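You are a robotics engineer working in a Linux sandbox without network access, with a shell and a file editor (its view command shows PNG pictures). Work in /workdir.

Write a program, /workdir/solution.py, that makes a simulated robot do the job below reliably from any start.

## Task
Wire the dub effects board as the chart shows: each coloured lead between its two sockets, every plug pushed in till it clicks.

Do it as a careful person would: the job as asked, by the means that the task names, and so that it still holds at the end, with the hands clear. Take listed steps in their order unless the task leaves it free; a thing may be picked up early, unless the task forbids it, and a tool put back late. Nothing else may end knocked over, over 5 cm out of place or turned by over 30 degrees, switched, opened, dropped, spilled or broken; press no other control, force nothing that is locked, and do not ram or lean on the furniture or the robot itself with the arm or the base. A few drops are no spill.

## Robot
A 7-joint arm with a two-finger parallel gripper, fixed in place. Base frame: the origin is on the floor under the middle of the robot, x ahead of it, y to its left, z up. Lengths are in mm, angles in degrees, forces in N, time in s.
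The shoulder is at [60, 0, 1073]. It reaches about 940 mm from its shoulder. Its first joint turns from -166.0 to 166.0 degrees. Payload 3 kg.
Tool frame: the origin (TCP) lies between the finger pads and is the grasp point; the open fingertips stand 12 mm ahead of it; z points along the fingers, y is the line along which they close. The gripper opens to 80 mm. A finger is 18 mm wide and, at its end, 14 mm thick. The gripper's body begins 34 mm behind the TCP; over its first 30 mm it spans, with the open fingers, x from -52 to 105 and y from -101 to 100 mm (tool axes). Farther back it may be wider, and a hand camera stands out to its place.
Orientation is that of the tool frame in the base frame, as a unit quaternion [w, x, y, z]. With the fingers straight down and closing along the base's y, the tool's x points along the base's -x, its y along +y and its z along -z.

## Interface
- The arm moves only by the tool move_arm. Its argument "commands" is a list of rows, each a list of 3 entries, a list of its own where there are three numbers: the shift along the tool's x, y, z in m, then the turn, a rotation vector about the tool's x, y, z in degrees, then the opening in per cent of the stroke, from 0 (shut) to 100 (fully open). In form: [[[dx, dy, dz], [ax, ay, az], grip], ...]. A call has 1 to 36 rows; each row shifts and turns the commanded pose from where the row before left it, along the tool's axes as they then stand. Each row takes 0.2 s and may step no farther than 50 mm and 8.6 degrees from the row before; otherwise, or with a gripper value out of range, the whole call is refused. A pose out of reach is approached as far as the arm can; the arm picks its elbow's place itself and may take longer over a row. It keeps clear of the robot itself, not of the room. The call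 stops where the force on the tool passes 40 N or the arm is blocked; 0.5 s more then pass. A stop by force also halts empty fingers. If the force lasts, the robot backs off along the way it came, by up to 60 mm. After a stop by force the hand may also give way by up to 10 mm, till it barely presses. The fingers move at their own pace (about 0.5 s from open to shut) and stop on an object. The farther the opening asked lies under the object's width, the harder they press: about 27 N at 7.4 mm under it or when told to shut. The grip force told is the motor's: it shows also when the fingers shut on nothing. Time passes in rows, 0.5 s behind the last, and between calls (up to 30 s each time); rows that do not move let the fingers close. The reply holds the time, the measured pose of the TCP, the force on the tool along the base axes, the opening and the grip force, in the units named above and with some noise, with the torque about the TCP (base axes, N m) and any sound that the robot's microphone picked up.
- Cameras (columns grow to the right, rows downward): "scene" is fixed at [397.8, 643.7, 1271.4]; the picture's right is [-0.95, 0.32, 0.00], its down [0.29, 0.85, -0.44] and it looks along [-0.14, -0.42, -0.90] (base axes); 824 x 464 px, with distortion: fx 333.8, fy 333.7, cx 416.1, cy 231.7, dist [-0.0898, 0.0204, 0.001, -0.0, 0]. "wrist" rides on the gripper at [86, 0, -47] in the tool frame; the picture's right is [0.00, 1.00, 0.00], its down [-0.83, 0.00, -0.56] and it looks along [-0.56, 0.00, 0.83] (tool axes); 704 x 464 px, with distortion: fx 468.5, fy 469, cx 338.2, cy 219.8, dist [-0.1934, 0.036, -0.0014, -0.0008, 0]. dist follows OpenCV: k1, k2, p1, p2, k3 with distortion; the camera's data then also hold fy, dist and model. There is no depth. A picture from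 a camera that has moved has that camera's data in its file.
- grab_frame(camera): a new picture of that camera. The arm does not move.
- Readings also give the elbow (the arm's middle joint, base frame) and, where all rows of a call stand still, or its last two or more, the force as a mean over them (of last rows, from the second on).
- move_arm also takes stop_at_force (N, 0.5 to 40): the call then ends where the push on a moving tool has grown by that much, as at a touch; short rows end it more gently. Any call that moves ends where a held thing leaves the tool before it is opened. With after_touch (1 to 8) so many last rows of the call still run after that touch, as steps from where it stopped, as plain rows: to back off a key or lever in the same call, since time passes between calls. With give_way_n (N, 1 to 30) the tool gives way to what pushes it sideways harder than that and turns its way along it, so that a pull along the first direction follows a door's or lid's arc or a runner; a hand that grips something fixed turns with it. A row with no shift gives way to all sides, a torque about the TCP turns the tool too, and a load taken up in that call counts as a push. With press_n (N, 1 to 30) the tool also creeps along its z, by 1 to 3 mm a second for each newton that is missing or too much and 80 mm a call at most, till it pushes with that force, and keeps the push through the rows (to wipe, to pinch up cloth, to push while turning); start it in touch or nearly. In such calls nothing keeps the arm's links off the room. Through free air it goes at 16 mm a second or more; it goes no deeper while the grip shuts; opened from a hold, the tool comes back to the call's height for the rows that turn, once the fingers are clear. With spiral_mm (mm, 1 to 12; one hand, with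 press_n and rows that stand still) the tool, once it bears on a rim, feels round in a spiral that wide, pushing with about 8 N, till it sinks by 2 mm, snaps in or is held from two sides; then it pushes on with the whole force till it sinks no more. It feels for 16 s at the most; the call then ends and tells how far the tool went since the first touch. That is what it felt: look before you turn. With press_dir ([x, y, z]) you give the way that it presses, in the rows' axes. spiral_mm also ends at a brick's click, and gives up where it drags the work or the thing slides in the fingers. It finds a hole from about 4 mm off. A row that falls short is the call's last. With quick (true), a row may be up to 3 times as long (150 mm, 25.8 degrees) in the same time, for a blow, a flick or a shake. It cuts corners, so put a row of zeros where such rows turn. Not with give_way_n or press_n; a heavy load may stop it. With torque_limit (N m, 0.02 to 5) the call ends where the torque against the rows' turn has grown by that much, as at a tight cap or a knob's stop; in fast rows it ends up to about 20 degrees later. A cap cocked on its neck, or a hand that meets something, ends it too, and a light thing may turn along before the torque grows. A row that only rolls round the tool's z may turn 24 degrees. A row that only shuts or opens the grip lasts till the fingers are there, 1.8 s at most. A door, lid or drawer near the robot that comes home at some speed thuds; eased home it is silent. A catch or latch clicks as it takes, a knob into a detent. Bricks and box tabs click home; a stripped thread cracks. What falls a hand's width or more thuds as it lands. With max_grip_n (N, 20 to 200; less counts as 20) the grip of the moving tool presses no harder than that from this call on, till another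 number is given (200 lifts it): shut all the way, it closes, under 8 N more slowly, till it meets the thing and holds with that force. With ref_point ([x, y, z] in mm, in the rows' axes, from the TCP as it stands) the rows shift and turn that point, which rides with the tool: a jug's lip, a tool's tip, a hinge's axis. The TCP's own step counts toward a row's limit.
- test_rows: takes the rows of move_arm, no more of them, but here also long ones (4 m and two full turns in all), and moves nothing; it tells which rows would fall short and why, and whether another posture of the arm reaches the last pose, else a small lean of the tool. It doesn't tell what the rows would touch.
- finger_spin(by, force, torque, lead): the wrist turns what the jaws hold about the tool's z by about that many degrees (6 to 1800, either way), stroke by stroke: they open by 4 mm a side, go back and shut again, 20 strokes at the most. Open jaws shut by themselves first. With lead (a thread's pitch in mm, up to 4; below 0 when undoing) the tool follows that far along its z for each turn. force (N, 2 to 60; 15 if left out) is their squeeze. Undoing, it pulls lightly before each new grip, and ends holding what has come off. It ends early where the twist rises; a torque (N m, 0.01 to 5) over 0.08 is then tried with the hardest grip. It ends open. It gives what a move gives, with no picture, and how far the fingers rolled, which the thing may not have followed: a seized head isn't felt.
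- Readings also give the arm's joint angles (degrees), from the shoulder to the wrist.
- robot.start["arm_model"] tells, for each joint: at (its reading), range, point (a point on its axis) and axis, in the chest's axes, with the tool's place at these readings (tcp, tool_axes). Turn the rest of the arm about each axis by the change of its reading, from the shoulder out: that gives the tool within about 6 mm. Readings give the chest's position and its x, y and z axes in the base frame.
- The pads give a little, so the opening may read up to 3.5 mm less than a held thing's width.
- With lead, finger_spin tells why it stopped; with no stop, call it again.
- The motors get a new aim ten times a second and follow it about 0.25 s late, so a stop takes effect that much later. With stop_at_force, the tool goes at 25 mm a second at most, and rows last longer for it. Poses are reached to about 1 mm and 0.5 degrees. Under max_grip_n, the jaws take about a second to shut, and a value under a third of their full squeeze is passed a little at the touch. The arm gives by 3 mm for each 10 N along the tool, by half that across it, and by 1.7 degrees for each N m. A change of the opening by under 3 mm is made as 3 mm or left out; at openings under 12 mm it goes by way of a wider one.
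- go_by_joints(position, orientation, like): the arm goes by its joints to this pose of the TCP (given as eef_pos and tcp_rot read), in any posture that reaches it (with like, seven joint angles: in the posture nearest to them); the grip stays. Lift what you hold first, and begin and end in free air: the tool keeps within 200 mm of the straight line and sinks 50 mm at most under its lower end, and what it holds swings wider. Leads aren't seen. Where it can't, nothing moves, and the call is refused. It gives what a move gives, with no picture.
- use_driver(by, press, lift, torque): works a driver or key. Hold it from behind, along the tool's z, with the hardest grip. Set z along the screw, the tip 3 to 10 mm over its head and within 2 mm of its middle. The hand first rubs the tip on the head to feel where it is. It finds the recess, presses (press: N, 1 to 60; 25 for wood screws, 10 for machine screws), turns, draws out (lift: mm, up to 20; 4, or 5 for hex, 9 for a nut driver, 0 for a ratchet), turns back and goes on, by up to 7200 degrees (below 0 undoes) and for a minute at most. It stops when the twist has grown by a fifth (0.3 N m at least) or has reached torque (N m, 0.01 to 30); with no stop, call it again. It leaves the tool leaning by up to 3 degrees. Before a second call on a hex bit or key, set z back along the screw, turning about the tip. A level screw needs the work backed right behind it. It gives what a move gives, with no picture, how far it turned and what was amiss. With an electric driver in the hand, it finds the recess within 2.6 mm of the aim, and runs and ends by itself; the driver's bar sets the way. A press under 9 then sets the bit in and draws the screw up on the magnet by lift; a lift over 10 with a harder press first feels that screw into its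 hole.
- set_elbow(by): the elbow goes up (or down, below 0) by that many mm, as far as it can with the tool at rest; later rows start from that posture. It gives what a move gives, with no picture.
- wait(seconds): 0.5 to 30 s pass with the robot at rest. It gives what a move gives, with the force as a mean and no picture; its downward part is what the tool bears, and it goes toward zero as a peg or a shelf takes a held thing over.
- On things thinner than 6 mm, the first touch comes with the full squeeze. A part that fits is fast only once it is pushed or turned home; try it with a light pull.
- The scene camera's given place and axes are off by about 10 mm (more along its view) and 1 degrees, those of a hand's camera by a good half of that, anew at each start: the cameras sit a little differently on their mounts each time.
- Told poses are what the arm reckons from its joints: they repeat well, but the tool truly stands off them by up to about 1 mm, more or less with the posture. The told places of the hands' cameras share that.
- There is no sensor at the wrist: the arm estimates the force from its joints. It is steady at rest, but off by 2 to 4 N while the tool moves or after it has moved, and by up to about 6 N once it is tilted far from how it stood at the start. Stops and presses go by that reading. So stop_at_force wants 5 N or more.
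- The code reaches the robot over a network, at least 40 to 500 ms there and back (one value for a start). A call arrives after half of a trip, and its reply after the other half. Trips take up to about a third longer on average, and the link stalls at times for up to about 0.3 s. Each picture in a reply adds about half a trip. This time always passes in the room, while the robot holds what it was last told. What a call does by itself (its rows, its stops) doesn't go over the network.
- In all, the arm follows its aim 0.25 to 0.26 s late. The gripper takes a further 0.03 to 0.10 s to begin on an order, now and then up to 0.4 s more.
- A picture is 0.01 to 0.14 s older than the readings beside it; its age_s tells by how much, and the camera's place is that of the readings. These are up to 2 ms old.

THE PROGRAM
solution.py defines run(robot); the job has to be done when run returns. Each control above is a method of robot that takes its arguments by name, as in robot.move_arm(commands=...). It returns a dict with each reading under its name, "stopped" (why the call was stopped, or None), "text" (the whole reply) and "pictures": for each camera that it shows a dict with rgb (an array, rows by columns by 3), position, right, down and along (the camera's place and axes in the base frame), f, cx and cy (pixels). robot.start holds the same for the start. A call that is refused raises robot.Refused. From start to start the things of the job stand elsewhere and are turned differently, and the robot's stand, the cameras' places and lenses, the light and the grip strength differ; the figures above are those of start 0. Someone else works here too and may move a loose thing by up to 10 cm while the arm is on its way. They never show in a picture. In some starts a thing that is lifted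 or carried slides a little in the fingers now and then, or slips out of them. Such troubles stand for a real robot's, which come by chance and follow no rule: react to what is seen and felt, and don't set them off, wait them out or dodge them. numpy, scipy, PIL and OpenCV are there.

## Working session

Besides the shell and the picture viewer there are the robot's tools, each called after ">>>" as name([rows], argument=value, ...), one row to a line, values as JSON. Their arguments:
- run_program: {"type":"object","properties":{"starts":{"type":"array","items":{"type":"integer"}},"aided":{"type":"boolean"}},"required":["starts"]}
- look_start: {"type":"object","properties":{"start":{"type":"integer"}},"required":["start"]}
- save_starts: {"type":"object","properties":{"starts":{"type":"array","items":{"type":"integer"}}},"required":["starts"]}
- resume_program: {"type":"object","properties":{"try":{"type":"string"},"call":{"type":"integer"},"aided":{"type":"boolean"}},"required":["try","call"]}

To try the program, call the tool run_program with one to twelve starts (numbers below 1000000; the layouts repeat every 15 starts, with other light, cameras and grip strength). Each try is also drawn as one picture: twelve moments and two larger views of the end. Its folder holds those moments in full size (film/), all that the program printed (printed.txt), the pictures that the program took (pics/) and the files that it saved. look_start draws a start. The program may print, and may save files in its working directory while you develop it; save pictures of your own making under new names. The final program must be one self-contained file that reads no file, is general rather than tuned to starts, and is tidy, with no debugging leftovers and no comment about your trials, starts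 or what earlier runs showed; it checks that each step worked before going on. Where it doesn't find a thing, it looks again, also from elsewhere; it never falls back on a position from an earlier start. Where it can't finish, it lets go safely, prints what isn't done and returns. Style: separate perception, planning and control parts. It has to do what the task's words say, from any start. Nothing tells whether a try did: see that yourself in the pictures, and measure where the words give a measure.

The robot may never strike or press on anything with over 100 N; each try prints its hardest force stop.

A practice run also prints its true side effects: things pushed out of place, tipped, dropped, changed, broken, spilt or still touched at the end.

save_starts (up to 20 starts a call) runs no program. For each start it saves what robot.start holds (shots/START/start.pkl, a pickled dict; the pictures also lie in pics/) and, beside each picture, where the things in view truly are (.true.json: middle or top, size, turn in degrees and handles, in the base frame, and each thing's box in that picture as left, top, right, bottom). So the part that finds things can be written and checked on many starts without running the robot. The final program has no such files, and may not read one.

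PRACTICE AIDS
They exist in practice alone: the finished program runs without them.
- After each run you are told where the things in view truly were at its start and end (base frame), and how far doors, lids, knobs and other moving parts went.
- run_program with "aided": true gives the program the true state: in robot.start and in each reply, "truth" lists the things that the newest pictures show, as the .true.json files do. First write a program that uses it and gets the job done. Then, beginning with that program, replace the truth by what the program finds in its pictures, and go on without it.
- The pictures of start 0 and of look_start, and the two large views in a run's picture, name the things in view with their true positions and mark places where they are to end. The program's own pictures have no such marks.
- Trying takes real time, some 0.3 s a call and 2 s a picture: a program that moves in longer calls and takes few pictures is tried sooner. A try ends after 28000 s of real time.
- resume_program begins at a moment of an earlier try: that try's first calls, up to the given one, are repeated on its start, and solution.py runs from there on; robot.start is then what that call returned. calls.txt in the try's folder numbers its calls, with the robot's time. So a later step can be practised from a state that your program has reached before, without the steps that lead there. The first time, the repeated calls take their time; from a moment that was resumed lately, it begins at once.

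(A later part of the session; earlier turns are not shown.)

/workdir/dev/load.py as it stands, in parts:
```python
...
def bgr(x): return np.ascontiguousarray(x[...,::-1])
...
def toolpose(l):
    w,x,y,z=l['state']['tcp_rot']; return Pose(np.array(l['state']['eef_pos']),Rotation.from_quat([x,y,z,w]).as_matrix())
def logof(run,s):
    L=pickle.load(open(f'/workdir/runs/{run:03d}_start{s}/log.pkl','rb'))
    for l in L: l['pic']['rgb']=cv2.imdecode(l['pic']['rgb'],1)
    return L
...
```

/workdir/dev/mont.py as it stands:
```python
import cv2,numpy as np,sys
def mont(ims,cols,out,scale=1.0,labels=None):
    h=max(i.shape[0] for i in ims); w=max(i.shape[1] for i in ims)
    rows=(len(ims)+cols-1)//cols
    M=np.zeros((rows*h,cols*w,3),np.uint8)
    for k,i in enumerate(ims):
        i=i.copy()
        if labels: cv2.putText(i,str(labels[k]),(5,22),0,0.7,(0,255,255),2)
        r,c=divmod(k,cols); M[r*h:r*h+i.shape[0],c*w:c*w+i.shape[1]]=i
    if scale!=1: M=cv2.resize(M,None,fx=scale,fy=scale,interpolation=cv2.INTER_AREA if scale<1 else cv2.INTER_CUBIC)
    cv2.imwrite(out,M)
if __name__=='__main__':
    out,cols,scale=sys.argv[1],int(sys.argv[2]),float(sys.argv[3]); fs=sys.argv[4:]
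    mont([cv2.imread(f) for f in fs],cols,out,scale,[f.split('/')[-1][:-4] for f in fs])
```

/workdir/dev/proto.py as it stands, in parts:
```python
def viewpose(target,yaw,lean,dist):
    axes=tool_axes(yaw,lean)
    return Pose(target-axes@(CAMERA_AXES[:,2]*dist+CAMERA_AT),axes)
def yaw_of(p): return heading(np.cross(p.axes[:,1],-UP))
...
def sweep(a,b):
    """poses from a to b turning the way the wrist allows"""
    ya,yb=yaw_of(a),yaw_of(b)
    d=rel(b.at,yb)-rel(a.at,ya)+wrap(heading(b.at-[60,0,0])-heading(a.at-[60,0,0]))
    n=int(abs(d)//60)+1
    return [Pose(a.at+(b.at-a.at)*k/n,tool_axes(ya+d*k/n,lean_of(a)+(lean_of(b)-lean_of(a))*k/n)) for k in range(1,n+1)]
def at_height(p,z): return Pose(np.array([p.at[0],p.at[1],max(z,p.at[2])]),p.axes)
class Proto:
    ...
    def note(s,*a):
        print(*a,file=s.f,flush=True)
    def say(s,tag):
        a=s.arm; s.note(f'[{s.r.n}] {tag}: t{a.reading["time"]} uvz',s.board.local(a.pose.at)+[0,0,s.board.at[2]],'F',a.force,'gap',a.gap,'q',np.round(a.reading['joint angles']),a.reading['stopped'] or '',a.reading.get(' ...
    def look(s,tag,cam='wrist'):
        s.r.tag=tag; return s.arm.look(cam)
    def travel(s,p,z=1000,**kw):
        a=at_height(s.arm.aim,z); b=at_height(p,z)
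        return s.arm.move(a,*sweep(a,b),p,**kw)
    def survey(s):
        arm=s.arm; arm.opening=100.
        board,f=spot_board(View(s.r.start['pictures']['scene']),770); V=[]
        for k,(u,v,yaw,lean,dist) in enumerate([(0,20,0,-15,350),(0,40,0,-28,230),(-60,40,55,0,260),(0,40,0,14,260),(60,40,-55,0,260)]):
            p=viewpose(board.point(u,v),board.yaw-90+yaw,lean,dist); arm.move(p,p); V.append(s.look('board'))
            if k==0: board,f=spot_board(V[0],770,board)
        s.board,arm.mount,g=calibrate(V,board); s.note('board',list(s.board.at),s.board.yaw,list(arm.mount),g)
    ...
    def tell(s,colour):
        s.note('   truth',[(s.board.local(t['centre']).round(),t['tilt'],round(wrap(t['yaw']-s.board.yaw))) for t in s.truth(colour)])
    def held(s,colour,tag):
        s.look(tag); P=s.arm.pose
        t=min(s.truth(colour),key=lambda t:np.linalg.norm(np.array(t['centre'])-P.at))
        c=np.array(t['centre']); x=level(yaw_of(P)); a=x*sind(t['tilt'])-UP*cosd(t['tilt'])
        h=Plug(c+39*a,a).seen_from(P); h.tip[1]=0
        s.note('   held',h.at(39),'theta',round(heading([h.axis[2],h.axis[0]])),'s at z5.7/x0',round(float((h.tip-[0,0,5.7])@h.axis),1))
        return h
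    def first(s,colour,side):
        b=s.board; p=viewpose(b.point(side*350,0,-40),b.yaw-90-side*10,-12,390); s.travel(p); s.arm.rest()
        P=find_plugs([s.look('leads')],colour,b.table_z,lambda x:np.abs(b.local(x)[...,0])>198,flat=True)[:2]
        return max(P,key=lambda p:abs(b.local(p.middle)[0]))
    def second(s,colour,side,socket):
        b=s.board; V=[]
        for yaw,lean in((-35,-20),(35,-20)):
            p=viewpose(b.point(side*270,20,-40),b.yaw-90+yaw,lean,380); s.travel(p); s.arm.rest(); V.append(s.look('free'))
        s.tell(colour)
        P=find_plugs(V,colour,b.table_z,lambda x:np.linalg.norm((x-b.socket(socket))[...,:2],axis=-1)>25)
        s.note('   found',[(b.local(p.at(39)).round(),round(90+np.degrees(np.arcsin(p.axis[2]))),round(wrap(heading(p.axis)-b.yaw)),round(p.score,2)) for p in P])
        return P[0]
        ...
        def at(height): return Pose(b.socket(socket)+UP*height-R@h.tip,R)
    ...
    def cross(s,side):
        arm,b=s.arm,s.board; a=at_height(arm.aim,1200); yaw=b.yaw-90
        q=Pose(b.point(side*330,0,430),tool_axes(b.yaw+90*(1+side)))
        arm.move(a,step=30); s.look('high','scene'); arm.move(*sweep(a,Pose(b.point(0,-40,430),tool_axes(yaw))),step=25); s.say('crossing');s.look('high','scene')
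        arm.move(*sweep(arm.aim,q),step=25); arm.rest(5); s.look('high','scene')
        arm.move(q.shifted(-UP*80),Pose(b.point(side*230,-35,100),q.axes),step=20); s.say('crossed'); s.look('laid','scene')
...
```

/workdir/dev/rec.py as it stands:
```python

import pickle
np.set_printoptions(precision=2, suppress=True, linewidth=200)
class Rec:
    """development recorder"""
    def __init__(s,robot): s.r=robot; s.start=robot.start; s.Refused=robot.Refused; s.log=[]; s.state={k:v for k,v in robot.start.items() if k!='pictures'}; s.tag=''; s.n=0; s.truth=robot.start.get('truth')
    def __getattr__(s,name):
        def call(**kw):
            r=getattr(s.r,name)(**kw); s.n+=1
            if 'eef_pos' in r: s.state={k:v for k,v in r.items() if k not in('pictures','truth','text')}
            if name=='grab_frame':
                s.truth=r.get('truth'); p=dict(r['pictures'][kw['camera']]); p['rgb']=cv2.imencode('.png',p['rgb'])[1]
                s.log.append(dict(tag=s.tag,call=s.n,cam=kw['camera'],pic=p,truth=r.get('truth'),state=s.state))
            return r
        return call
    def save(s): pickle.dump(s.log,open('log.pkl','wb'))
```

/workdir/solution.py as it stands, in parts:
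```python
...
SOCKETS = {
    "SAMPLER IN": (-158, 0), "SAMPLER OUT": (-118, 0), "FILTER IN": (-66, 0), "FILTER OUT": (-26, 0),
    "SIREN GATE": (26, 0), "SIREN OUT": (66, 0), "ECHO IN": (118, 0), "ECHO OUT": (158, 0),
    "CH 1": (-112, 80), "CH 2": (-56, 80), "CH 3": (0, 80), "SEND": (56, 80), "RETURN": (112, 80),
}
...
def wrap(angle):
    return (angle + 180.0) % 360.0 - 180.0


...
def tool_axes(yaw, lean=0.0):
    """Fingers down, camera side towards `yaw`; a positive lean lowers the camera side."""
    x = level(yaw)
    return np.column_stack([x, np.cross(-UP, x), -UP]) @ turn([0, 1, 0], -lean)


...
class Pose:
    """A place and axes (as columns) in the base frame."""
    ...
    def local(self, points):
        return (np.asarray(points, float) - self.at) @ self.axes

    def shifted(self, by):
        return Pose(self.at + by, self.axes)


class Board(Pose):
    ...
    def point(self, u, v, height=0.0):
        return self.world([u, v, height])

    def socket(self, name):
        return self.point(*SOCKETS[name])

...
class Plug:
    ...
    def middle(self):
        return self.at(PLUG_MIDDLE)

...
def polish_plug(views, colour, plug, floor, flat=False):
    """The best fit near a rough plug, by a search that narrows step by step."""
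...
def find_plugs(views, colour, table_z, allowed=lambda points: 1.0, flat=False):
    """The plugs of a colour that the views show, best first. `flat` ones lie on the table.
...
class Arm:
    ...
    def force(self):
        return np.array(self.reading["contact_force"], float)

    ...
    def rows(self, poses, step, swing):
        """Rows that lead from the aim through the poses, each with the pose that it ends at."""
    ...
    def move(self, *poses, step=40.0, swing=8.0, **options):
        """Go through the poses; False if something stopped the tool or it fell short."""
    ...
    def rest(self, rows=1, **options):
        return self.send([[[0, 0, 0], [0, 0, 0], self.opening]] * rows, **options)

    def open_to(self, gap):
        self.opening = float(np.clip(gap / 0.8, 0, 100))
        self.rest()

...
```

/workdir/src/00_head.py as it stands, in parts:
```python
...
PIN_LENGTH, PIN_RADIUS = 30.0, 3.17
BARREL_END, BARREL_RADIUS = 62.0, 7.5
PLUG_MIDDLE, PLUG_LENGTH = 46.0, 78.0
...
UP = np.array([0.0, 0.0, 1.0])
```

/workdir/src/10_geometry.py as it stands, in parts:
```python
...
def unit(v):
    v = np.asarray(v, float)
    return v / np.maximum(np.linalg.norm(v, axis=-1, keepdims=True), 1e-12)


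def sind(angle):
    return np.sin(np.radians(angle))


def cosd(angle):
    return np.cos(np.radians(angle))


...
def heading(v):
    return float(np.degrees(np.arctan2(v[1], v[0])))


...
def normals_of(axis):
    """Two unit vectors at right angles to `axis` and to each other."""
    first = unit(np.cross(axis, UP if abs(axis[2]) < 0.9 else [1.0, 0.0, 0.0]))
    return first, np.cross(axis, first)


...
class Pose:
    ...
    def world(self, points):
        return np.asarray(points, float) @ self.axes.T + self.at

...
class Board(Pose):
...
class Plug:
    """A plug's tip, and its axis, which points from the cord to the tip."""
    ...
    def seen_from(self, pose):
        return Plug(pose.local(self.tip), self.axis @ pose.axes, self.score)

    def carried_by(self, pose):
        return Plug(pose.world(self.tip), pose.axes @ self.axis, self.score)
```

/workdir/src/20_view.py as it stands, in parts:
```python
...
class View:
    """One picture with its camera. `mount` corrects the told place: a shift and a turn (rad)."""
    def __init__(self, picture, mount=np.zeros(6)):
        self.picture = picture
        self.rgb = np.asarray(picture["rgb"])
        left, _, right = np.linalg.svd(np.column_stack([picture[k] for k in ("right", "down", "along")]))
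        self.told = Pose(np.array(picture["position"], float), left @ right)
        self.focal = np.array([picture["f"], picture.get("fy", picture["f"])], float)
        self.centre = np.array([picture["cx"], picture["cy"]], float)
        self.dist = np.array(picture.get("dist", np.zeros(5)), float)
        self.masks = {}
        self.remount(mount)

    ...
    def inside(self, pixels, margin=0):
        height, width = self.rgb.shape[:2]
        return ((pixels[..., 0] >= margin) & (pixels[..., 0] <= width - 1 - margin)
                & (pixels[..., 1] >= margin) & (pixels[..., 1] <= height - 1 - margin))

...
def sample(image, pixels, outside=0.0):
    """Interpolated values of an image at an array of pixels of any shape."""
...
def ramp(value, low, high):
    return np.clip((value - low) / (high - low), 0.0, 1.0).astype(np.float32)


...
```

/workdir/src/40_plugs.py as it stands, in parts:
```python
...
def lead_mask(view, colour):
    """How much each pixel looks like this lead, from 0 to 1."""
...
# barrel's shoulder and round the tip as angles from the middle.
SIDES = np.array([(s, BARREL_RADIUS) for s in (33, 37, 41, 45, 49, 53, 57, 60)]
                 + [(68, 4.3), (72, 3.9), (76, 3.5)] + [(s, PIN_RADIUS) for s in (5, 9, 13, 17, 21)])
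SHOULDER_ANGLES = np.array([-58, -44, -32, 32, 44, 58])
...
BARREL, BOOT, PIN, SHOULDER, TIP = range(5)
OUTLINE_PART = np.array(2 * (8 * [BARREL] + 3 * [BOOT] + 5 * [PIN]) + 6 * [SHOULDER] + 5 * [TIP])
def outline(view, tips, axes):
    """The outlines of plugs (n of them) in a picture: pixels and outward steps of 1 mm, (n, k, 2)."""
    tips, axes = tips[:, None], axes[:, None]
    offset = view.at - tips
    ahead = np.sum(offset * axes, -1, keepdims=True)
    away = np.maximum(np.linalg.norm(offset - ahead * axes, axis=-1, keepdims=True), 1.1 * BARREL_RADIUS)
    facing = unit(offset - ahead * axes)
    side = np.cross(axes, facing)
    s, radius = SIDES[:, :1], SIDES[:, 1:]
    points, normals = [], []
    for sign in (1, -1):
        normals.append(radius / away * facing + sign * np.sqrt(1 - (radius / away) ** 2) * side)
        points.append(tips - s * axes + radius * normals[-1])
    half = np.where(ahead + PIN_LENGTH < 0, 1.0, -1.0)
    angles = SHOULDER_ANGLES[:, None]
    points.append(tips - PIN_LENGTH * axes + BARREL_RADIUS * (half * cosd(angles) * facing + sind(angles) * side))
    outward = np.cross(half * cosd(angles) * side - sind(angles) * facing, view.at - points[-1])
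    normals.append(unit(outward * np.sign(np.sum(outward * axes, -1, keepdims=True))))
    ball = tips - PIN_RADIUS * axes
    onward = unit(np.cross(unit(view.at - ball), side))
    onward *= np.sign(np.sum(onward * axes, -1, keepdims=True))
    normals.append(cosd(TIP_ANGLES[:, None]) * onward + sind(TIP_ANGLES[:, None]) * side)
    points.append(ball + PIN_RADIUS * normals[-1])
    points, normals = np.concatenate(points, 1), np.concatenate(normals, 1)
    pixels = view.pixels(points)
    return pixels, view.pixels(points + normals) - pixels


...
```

View /workdir/tmp/a.png

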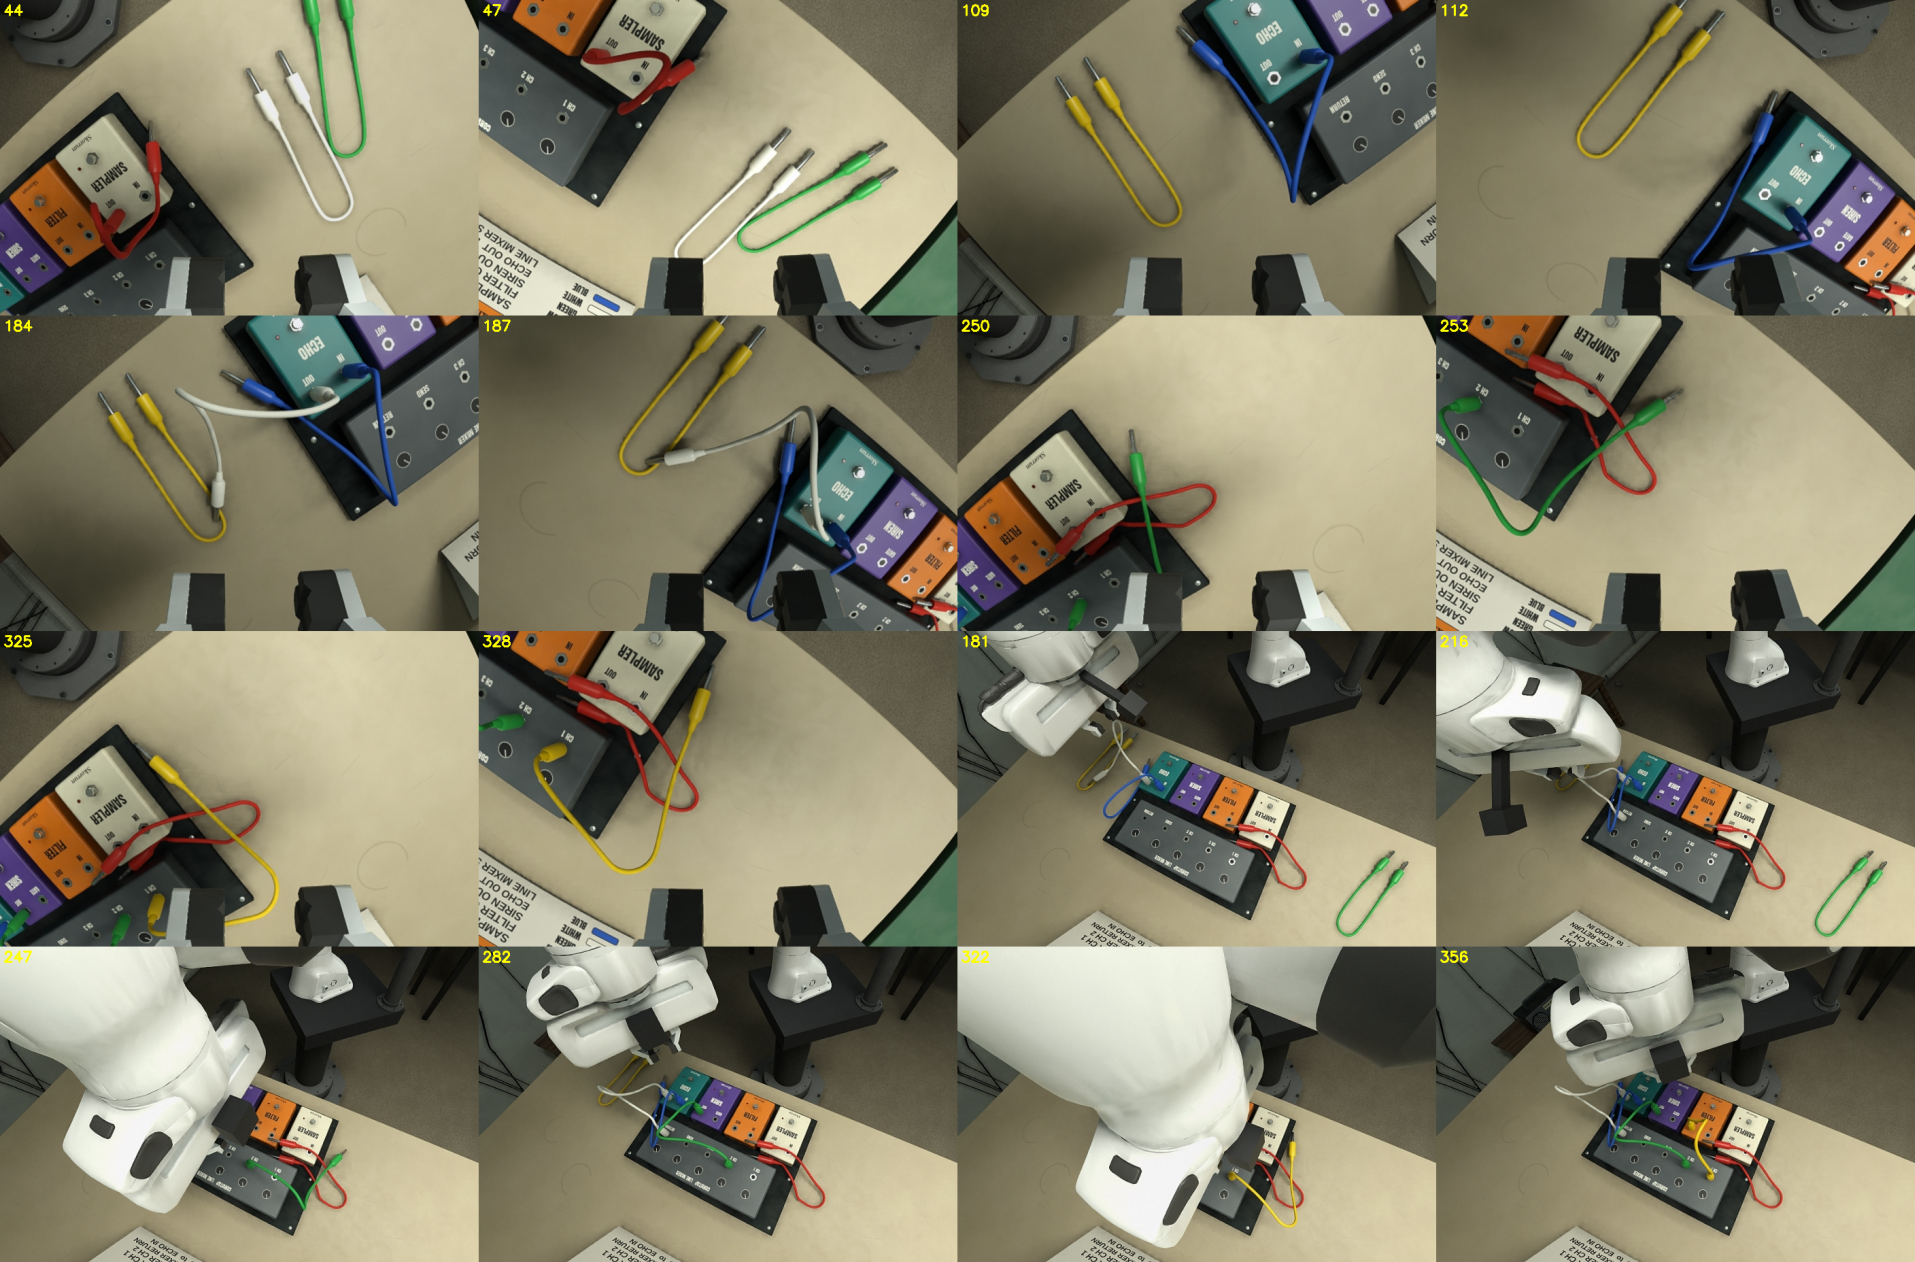

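```bash
cd /workdir && python3 - <<'EOF'
s=open('src/40_plugs.py').read()
s=s.replace('''SIDES = np.array([(s, BARREL_RADIUS) for s in (33, 37, 41, 45, 49, 53, 57, 60)]
                 + [(68, 4.3), (72, 3.9), (76, 3.5)] + [(s, PIN_RADIUS) for s in (5, 9, 13, 17, 21)])''',
'''SIDES = np.array([(s, BARREL_RADIUS) for s in (32.5, 35, 37.5, 41, 45, 50, 55, 60)]
                 + [(68, 4.3), (72, 3.9), (76, 3.5)] + [(s, PIN_RADIUS) for s in (4, 8, 12, 16, 20)])''')
s=s.replace('''    half = np.where(ahead + PIN_LENGTH < 0, 1.0, -1.0)
    angles = SHOULDER_ANGLES[:, None]
    points.append(tips - PIN_LENGTH * axes + BARREL_RADIUS * (half * cosd(angles) * facing + sind(angles) * side))
''','''    half = np.where(ahead + PIN_LENGTH < 0, 1.0, -1.0)
    angles = SHOULDER_ANGLES[:, None]
    rim = (BARREL_RADIUS - 0.4) * (half * cosd(angles) * facing + sind(angles) * side)
    points.append(tips - (PIN_LENGTH + 0.4) * axes + rim)
''')
s+='''

def edges_near(view, plug, reach):
    """The strongest edge within `reach` of each outline point: its pixel, normal and clearness."""
    pixels, outward = (part[0] for part in outline(view, plug.tip[None], plug.axis[None]))
    normals, scale = unit(outward), np.median(np.linalg.norm(outward, axis=1))
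    width = reach * scale + 1.0
    steps = np.arange(-np.ceil(width) - 1.5, np.ceil(width) + 1.6, 0.5)
    along = normals[:, ::-1] * [1, -1] * 0.5 * scale
    lines = pixels[:, None] + steps[:, None] * normals[:, None]
    profile = sum(sample(view.smooth, lines + shift * along[:, None]) for shift in (-1, 0, 1)) / 3
    change = np.linalg.norm(profile[:, 4:] - profile[:, :-4], axis=2)
    steps = steps[2:-2]
    peaks = (change[:, 1:-1] >= change[:, 2:]) & (change[:, 1:-1] >= change[:, :-2])
    best = 1 + np.argmax(peaks * change[:, 1:-1] * np.exp(-0.7 * (steps[1:-1] / width) ** 2), axis=1)
    a, b, c = (change[np.arange(len(best)), best + k] for k in (-1, 0, 1))
    offset = steps[best] + 0.25 * np.clip((a - c) / np.minimum(a - 2 * b + c, -1e-6), -1, 1)
    clear = ramp(b, 0.15, 0.8) * peaks.any(axis=1) * view.inside(pixels, 4)
    return pixels + offset[:, None] * normals, normals, clear


def fit_edges(views, plug, expected, shown=1.0):
    """The plug whose outline lies on the edges in the views, and the share of edges that agree.

    `expected` gives what else is known of the plug, as misses in standard deviations.
    """
    across = np.array(normals_of(plug.axis))

    def plug_of(x):
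        axis = unit(plug.axis + x[3:] @ across / 30)
        return Plug(plug.middle + x[:3] + PLUG_MIDDLE * axis, axis, plug.score)

    def misses(x):
        guess = plug_of(x)
        return np.concatenate([np.sum((outline(view, guess.tip[None], guess.axis[None])[0][0] - found) * normals, axis=1)
                               for view, (found, normals, _) in zip(views, edges)])

    def residuals(x):
        miss = misses(x)
        return np.r_[weights * miss / np.sqrt(1 + (miss / tolerance) ** 2) / 0.7, expected(plug_of(x)), x / 8]

    x = np.zeros(5)
    for reach, tolerance in ((1.6, 3.0), (1.0, 1.5), (0.5, 1.0)):
        edges = [edges_near(view, plug_of(x), reach) for view in views]
        weights = np.concatenate([clear * shown for _, _, clear in edges])
        x = least_squares(residuals, x, method="lm", max_nfev=60).x
    agreeing = np.sum(weights * (np.abs(misses(x)) < 1.2)) / np.sum(shown * np.ones((len(views), len(OUTLINE_PART))))
    return plug_of(x), float(agreeing)


def held_plug(view, tool, colour):
    """The plug between the fingers, in the tool frame; its score is 0 if there is none."""
    swing, reach, offset = (a.ravel() for a in np.meshgrid(np.arange(-24, 110, 4.0), np.arange(42, 70, 1.0),
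                                                           np.arange(-10, 10.1, 1.25)))
    axes = np.column_stack([sind(swing), 0 * swing, cosd(swing)])
    tips = GRIP_POINT + reach[:, None] * axes + offset[:, None] * axes[:, ::-1] * [1, 0, -1]
    front = np.r_[SIDES[:, 0], SIDES[:, 0], np.zeros(11)] < 40
    pixels, outward = outline(view, tool.world(tips), axes @ tool.axes.T)
    pixels, outward, parts = pixels[:, front], outward[:, front], OUTLINE_PART[front]
    inner, outer = (sample(view.smooth, pixels + margin * outward) for margin in (-0.7, 0.7))
    contrast = ramp(np.linalg.norm(inner - outer, axis=2), 0.2, 2.0) ** 0.7
    fit = sum(weight * contrast[:, parts == part].mean(1) for part, weight in ((BARREL, 0.25), (SHOULDER, 0.25), (PIN, 0.25), (TIP, 0.25)))
    if colour != "white":
        mask = lead_mask(view, colour)
        coloured = sample(mask, pixels - 1.0 * outward) * (1 - sample(mask, pixels + 1.0 * outward))
        fit = fit + 0.5 * coloured[:, (parts == BARREL) | (parts == SHOULDER)].mean(1)

    def between_pads(guess):
        guess = guess.seen_from(tool)
        return [guess.at(51.0)[1] / 0.7, guess.axis[1] / 0.02]

    found = []
    for _ in range(4):
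        best = np.argmax(fit)
        plug, agreeing = fit_edges([view], Plug(tips[best], axes[best]).carried_by(tool), between_pads, front * 1.0)
        found.append(Plug(plug.tip, plug.axis, agreeing + 0.3 * fit[best]).seen_from(tool))
        fit[(np.linalg.norm(tips - tips[best], axis=1) < 4) & (np.abs(swing - swing[best]) < 9)] = 0
    return max(found, key=lambda plug: plug.score)
'''
open('src/40_plugs.py','w').write(s)
s=open('src/20_view.py').read()
s=s.replace("        self.masks = {}\n","        self.smooth = np.sqrt(cv2.GaussianBlur(self.rgb.astype(np.float32), (0, 0), 0.7) + 4)\n        self.masks = {}\n")
open('src/20_view.py','w').write(s)
s=open('src/00_head.py').read()
s=s.replace("UP = np","GRIP_POINT = np.array([0.0, 0.0, 5.7])      # where a plug's axis crosses the pads, in the tool frame\n\nUP = np")
open('src/00_head.py','w').write(s)
EOF
cat >> dev/load.py <<'EOF'
def calof(run,s):
    t=open(f'/workdir/runs/{run:03d}_start{s}/notes.txt').readline()
    import re
    x=[float(k) for k in re.findall(r'-?\d+\.\d+(?:e-?\d+)?',t.replace('float64',''))]
    return Board(x[:3],x[3]),np.array(x[4:10])
def true_held(l):
    P=toolpose(l); ts=[t for t in l['truth'] if t['name'].endswith('plug')]
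    if not ts: return None,None
    t=min(ts,key=lambda t:np.linalg.norm(np.array(t['centre'])-P.world([0,0,10]))); c=np.array(t['centre'])
    if np.linalg.norm(c-P.at)>40: return None,None
    x=unit(np.cross(P.axes[:,1],-UP)); a=x*sind(t['tilt'])-UP*cosd(t['tilt'])
    return Plug(c+39*a,a).seen_from(P),t['name'].split()[0]
def theta(h): return heading([h.axis[2],h.axis[0]])
def draw(im,v,p,col=(0,0,255),off=(0,0),k=1):
    for q in outline(v,p.tip[None],p.axis[None])[0][0]: cv2.circle(im,tuple(np.int32(np.round((q-off+0.5)*k-0.5))),1,col,-1)
EOF
cat > tmp/t12.py <<'EOF'
exec(open('/workdir/dev/load.py').read())
import time
L=logof(9,0); b,m=calof(9,0); ims=[]
for l in L:
    if l['cam']=='wrist' and l['tag'] in('picked','pivoted','over') and l['state']['finger_gap']>10:
        T,c=true_held(l); v=View(l['pic'],m); P=toolpose(l); t=time.time(); h=held_plug(v,P,c)
        print(l['call'],l['tag'],c,f'{time.time()-t:.1f}s sc{h.score:.2f} th {theta(T):.0f} {theta(h):.1f} dc',h.at(39)-T.at(39),'dtip',h.tip-T.tip)
        im=cv2.resize(bgr(v.rgb)[124:464,290:450],None,fx=1.5,fy=1.5,interpolation=cv2.INTER_CUBIC); im=np.uint8(255*(im/255)**0.7); draw(im,v,h.carried_by(P),off=(290,124),k=1.5); ims.append(im)
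mont(ims,8,'tmp/a.png')
EOF
python3 tmp/t12.py
```

```text
23 picked red 0.6s sc1.23 th 90 89.0 dc [ 0.49 -0.31 -0.66] dtip [ 0.49 -0.53 -0.07]
30 pivoted red 0.7s sc1.05 th 4 13.4 dc [-3.47  0.91  2.83] dtip [2.82 0.51 1.86]
33 over red 0.5s sc1.44 th 5 6.4 dc [-2.11  0.23  1.6 ] dtip [-1.19  0.52  1.51]
88 picked blue 0.4s sc1.41 th 90 88.8 dc [-0.1   0.13  0.45] dtip [-0.11 -0.09  1.24]
95 pivoted blue 0.4s sc1.23 th 4 5.4 dc [-2.87  0.08  2.11] dtip [-2.05  0.07  2.04]
98 over blue 0.4s sc1.26 th 5 4.8 dc [-1.23 -0.44  0.55] dtip [-1.59 -0.1   0.58]
154 picked white 0.6s sc1.19 th 90 88.7 dc [ 0.15 -0.28 -0.12] dtip [ 0.14 -0.42  0.78]
170 pivoted white 0.5s sc1.09 th 1 1.6 dc [-0.82 -0.28  0.47] dtip [-0.73 -0.43  0.47]
173 over white 0.5s sc1.11 th 2 2.8 dc [ 0.21 -0.57 -0.7 ] dtip [ 0.97 -0.64 -0.73]
197 picked white 0.4s sc1.30 th 70 68.6 dc [-0.62 -0.38  0.36] dtip [-0.91 -0.11  1.11]
204 pivoted white 0.4s sc1.15 th 0 -0.0 dc [-0.2  -0.34 -0.4 ] dtip [-0.47 -0.77 -0.4 ]
208 over white 0.5s sc1.07 th 1 1.1 dc [-2.41  0.57  1.69] dtip [-1.98  0.21  1.68]
229 picked green 0.5s sc1.34 th 91 89.4 dc [ 0.76  0.13 -0.66] dtip [0.76 0.2  0.37]
236 pivoted green 0.4s sc1.32 th 7 8.1 dc [-1.65  0.16  1.18] dtip [-0.79  0.22  1.07]
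239 over green 0.4s sc1.40 th 7 8.4 dc [-2.7   0.76  1.59] dtip [-1.54  0.89  1.43]
263 picked green 0.6s sc0.99 th 66 51.3 dc [-3.92  0.86 -0.9 ] dtip [-9.12  1.02  7.64]
270 pivoted green 0.4s sc1.33 th 9 9.9 dc [-1.94 -0.03  0.93] dtip [-1.16  0.15  0.8 ]
273 over green 0.5s sc1.30 th 9 9.4 dc [-1.08  0.45  0.58] dtip [-0.57  0.46  0.5 ]
295 picked yellow 0.6s sc1.37 th 90 88.6 dc [ 0.01 -0.71 -0.51] dtip [-0.   -0.75  0.25]
311 pivoted yellow 0.6s sc1.19 th 7 8.4 dc [-1.66  0.71  0.16] dtip [-0.67  0.97  0.03]
314 over yellow 0.5s sc1.37 th 8 8.4 dc [-1.89  0.57  0.74] dtip [-1.38  0.9   0.66]
338 picked yellow 0.7s sc1.36 th 81 81.3 dc [-1.47  0.45  1.35] dtip [-1.41  0.56  0.93]
345 pivoted yellow 0.4s sc1.43 th 2 3.1 dc [-1.42  0.38  0.88] dtip [-0.51  0.59  0.84]
348 over yellow 0.4s sc1.45 th 3 3.4 dc [-3.15  0.73  2.61] dtip [-2.59  0.99  2.58]
```

View /workdir/tmp/a.png

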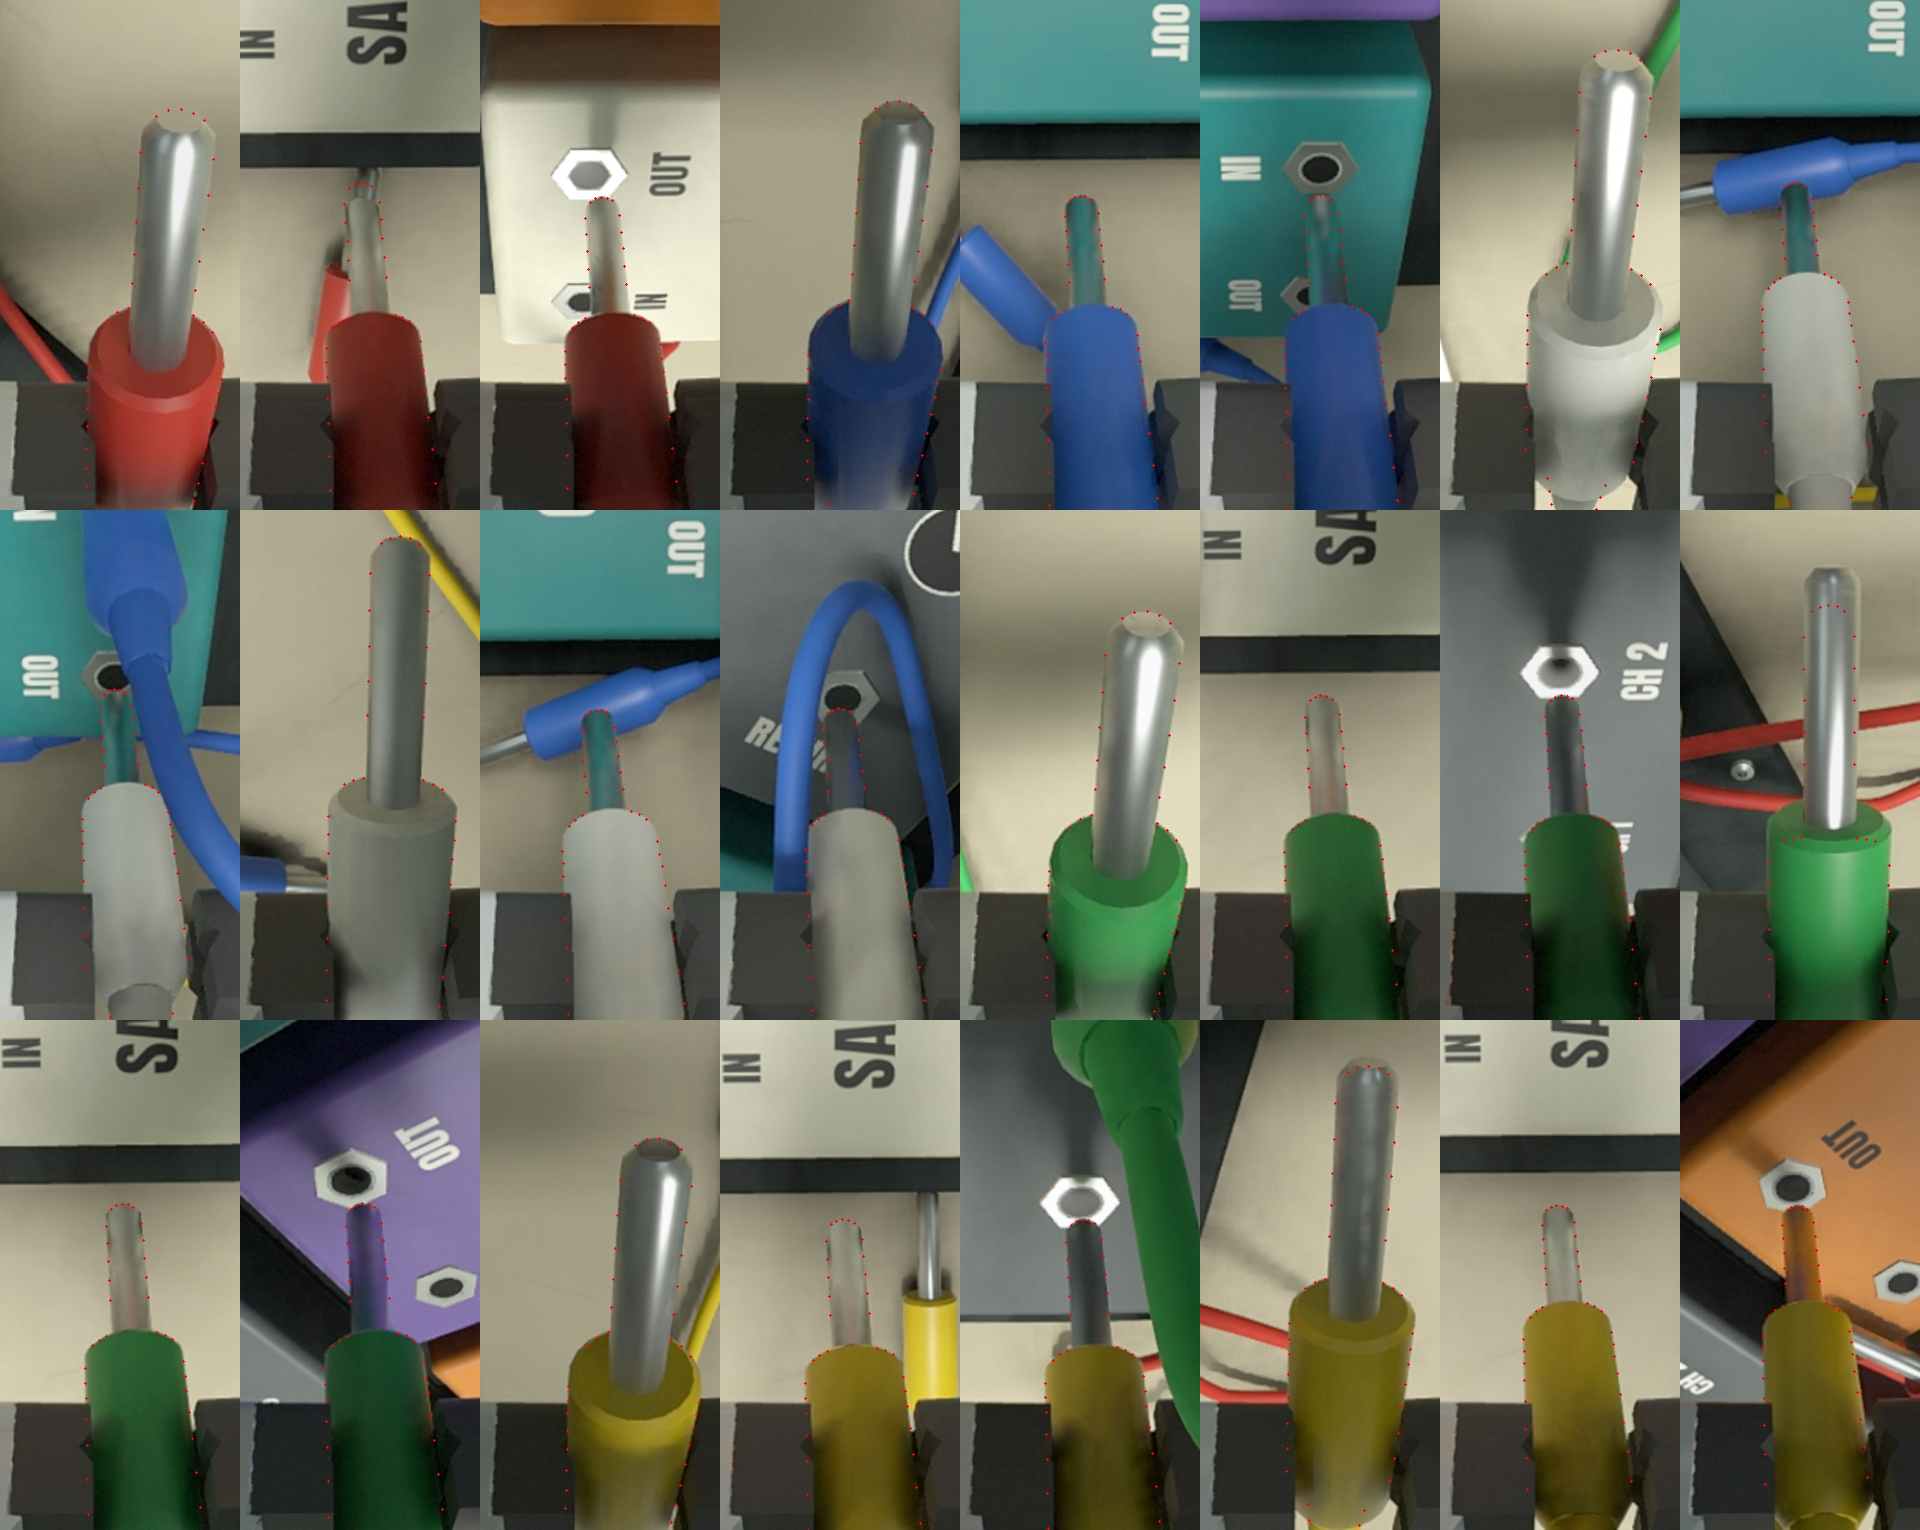

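```bash
cd /workdir && python3 - <<'EOF'
s=open('dev/proto.py').read()
i=s.index("    def second(s")
s=s[:i]+'''    def glide(s,poses,speed=22):
        """smooth motion through poses"""
        arm=s.arm; fine=[p for _,p in arm.rows(poses,1.0,8/speed*0.9)]; n=len(fine); k=0.; out=[]; i=0
        while k<n:
            i+=1; v=min(speed,speed*i/6,np.sqrt(2*speed/6*(n-k))+0.3); k=min(n,k+v); out.append(fine[max(0,int(k)-1)])
        return arm.move(*out,step=45,swing=8.5)
    def second(s,colour,side,socket):
        b=s.board; V=[]; c=b.socket(socket)+side*200*b.axes[:,0]; c[2]=b.table_z
        for yaw,lean in((-40,-8),(40,-8)):
            p=viewpose(c,b.yaw-90+yaw,lean,350); s.travel(p,980); s.arm.rest(); V.append(s.look('free'))
        s.tell(colour)
        P=find_plugs(V,colour,b.table_z,lambda x:np.abs(b.local(x)[...,0])>180)
        P=[fit_edges(V,p,lambda g:[])[0] for p in P[:1]]
        s.note('   found',[(b.local(p.at(39)).round(),round(90+np.degrees(np.arcsin(p.axis[2]))),round(wrap(heading(p.axis)-b.yaw)),round(p.score,2)) for p in P])
        return P[0]
    def pick(s,colour,plug):
        arm=s.arm; R=tool_axes(heading(plug.axis)); G=plug.at(51)+UP*3; G[2]=max(G[2],s.board.table_z+13.2)
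        arm.opening=30/.8; s.travel(Pose(G+UP*110,R),980); arm.rest(); v=s.look('above'); s.tell(colour)
        z0,t0=plug.middle[2],plug.axis[2]
        plug,ag=fit_edges([v],polish_plug([v],colour,plug,0,flat=True),lambda g:[(g.middle[2]-z0)/0.7,(g.axis[2]-t0)/0.02])
        s.note('   again',s.board.local(plug.at(39)).round(1),round(ag,2))
        R=tool_axes(heading(plug.axis)); G=plug.at(51)+UP*3; G[2]=max(G[2],s.board.table_z+13.2)
        arm.move(Pose(G+UP*25,R)); s.look('near'); s.tell(colour)
        arm.move(Pose(G,R),step=6,stop_at_force=12); s.say('down'); s.look('around'); s.tell(colour); arm.open_to(0); s.say('grip')
        assert arm.gap>12,'missed'
        arm.move(Pose(G+UP*70,R),step=20)
        return s.held(colour,'picked')
    def pivot(s,colour,h,side,z=850):
        arm,b=s.arm,s.board; n=-side*b.axes[:,0]; S=float((h.tip-[0,0,5.7])@h.axis); Pt=h.at(S); th=heading([h.axis[2],h.axis[0]])
        def pose(beta,phi,back=-0.5):
            R=tool_axes(heading(n),phi); ax=n*cosd(beta)-UP*sind(beta)
            return Pose(b.point(side*177,-35,-6)-n*(2.6+back)-ax*(S-3)-R@Pt,R)
        b0=90-th+25
        p=pose(b0,25,12); s.travel(p.shifted(UP*40),z,step=25); s.say('by wall'); s.look('bywall','scene'); arm.move(p,step=15)
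        way=[pose(b0,25)]+[pose(be,ph) for be,ph in((32,25),(40,25),(50,20),(60,10),(65,0),(72,-10),(74,-20)) if 90-be+ph<th-3]
        arm.move(*way,step=3,swing=3); s.say('pivoted')
        arm.move(arm.aim.shifted(-n*10),step=5); arm.move(arm.aim.shifted(UP*30),step=15)
        assert arm.gap>12,'lost'
        return s.held(colour,'pivoted')
    def insert(s,colour,h,socket,yaw,z=860):
        arm,b=s.arm,s.board; th=heading([h.axis[2],h.axis[0]]); R=tool_axes(yaw,th)
        def at(height): return Pose(b.socket(socket)+UP*height-R@h.tip,R)
        s.travel(at(8),z,step=20); arm.rest(); s.say('over '+socket); h=s.held(colour,'over'); s.look('over','scene'); s.tell(colour)
        assert arm.gap>12,'lost'
        arm.heard=[]; th=heading([h.axis[2],h.axis[0]]); R=tool_axes(yaw,th); arm.move(at(4),step=5)
        ok=arm.move(at(-8),step=3,stop_at_force=10); s.say('entered')
        if not ok:
            s.look('rim'); arm.rest(5,press_n=20,spiral_mm=5); arm.aim=arm.pose; s.say('spiral')
        if not arm.heard:
            z=at(-33).at[2]; arm.move(arm.aim.shifted(UP*(z-arm.aim.at[2])),step=4); s.say('pushed')
        for k in range(6):
            if arm.heard or arm.force[2]>30: break
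            arm.move(arm.aim.shifted(-UP*2.5)); s.say('more')
        s.look('home'); arm.move(arm.aim.shifted(UP*0.3*max(0,arm.force[2]-3)))
        arm.open_to(24); s.look('seated')
        arm.move(arm.aim.shifted(UP*40),step=10); ok=arm.move(at_height(arm.aim,980),step=25,stop_at_force=6); s.say('left'); s.look('left','scene'); s.tell(colour)
        if not ok: s.look('hooked'); arm.move(at_height(arm.aim,980),step=10); s.say('left2')
        if abs(arm.reading['joint angles'][2])>35: arm.reading=s.r.set_elbow(by=150); s.say('elbow')
    def lay(s,colour,h,lies,side,socket):
        arm,b=s.arm,s.board; u,v=SOCKETS[socket]; R=tool_axes(b.yaw+90*(1+side)); down=Pose(b.point(u+side*190,v,340),R)
        if lies!=side:
            a=Pose(b.point(lies*220,-35,430),tool_axes(yaw_of(arm.aim))); c=Pose(b.point(side*220,-35,430),R)
            s.glide([a]+sweep(a,c)+[down])
        else: s.glide([Pose(b.point(lies*220,-35,200),R),down.shifted(UP*20)])
        arm.rest(3); s.say('hanging'); s.look('high','scene'); s.tell(colour)
        s.glide([down.shifted(-UP*40),Pose(b.point(u,v,130),R)],15); s.look('laid','scene'); s.tell(colour)
    def lead(s,colour,lies,side,A,B):
        b=s.board; s.note('==',colour)
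        try:
            h=s.pick(colour,s.first(colour,lies))
            h=s.pivot(colour,h,lies); inward=b.yaw+90*(1+side); s.lay(colour,h,lies,side,A)
            s.insert(colour,h,A,inward)
            h=s.pick(colour,s.second(colour,side,A)); h=s.pivot(colour,h,side)
            s.insert(colour,h,B,inward,z=920)
        except (AssertionError,IndexError,ValueError) as e:
            s.note('FAILED',repr(e)); print(colour,'failed',repr(e),s.r.n); s.arm.open_to(30); s.arm.move(at_height(s.arm.aim,1000))
def run(robot):
    p=Proto(robot)
    try:
        p.survey()
        p.lead('red',-1,-1,'SAMPLER OUT','FILTER IN')
        p.lead('blue',1,1,'ECHO IN','SEND')
        p.lead('white',-1,1,'ECHO OUT','RETURN')
        p.lead('green',-1,-1,'CH 2','SIREN OUT')
        p.lead('yellow',1,-1,'CH 1','FILTER OUT')
        for yaw in (-30,30):
            p.travel(viewpose(p.board.point(0,40),p.board.yaw-90+yaw,0,380)); p.look('end')
    finally: p.r.save()
'''
open('dev/proto.py','w').write(s)
EOF
cat src/*.py dev/rec.py dev/proto.py > solution.py; python3 -c "import solution"
cat > dev/notes.sh <<'EOF'
#!/bin/bash
# notes.sh run start [grep pattern]
sed -e 's/array//g' -e 's/np.float64//g' -e 's/  */ /g' -e 's/\[ /[/g' -e 's/\. / /g' -e 's/\.,/,/g' -e 's/\.\]/]/g' /workdir/runs/$(printf %03d $1)_start$2/notes.txt | grep -E "${3:-.}" | cut -c1-170
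EOF
chmod +x dev/notes.sh
```

```text
(no output)
```

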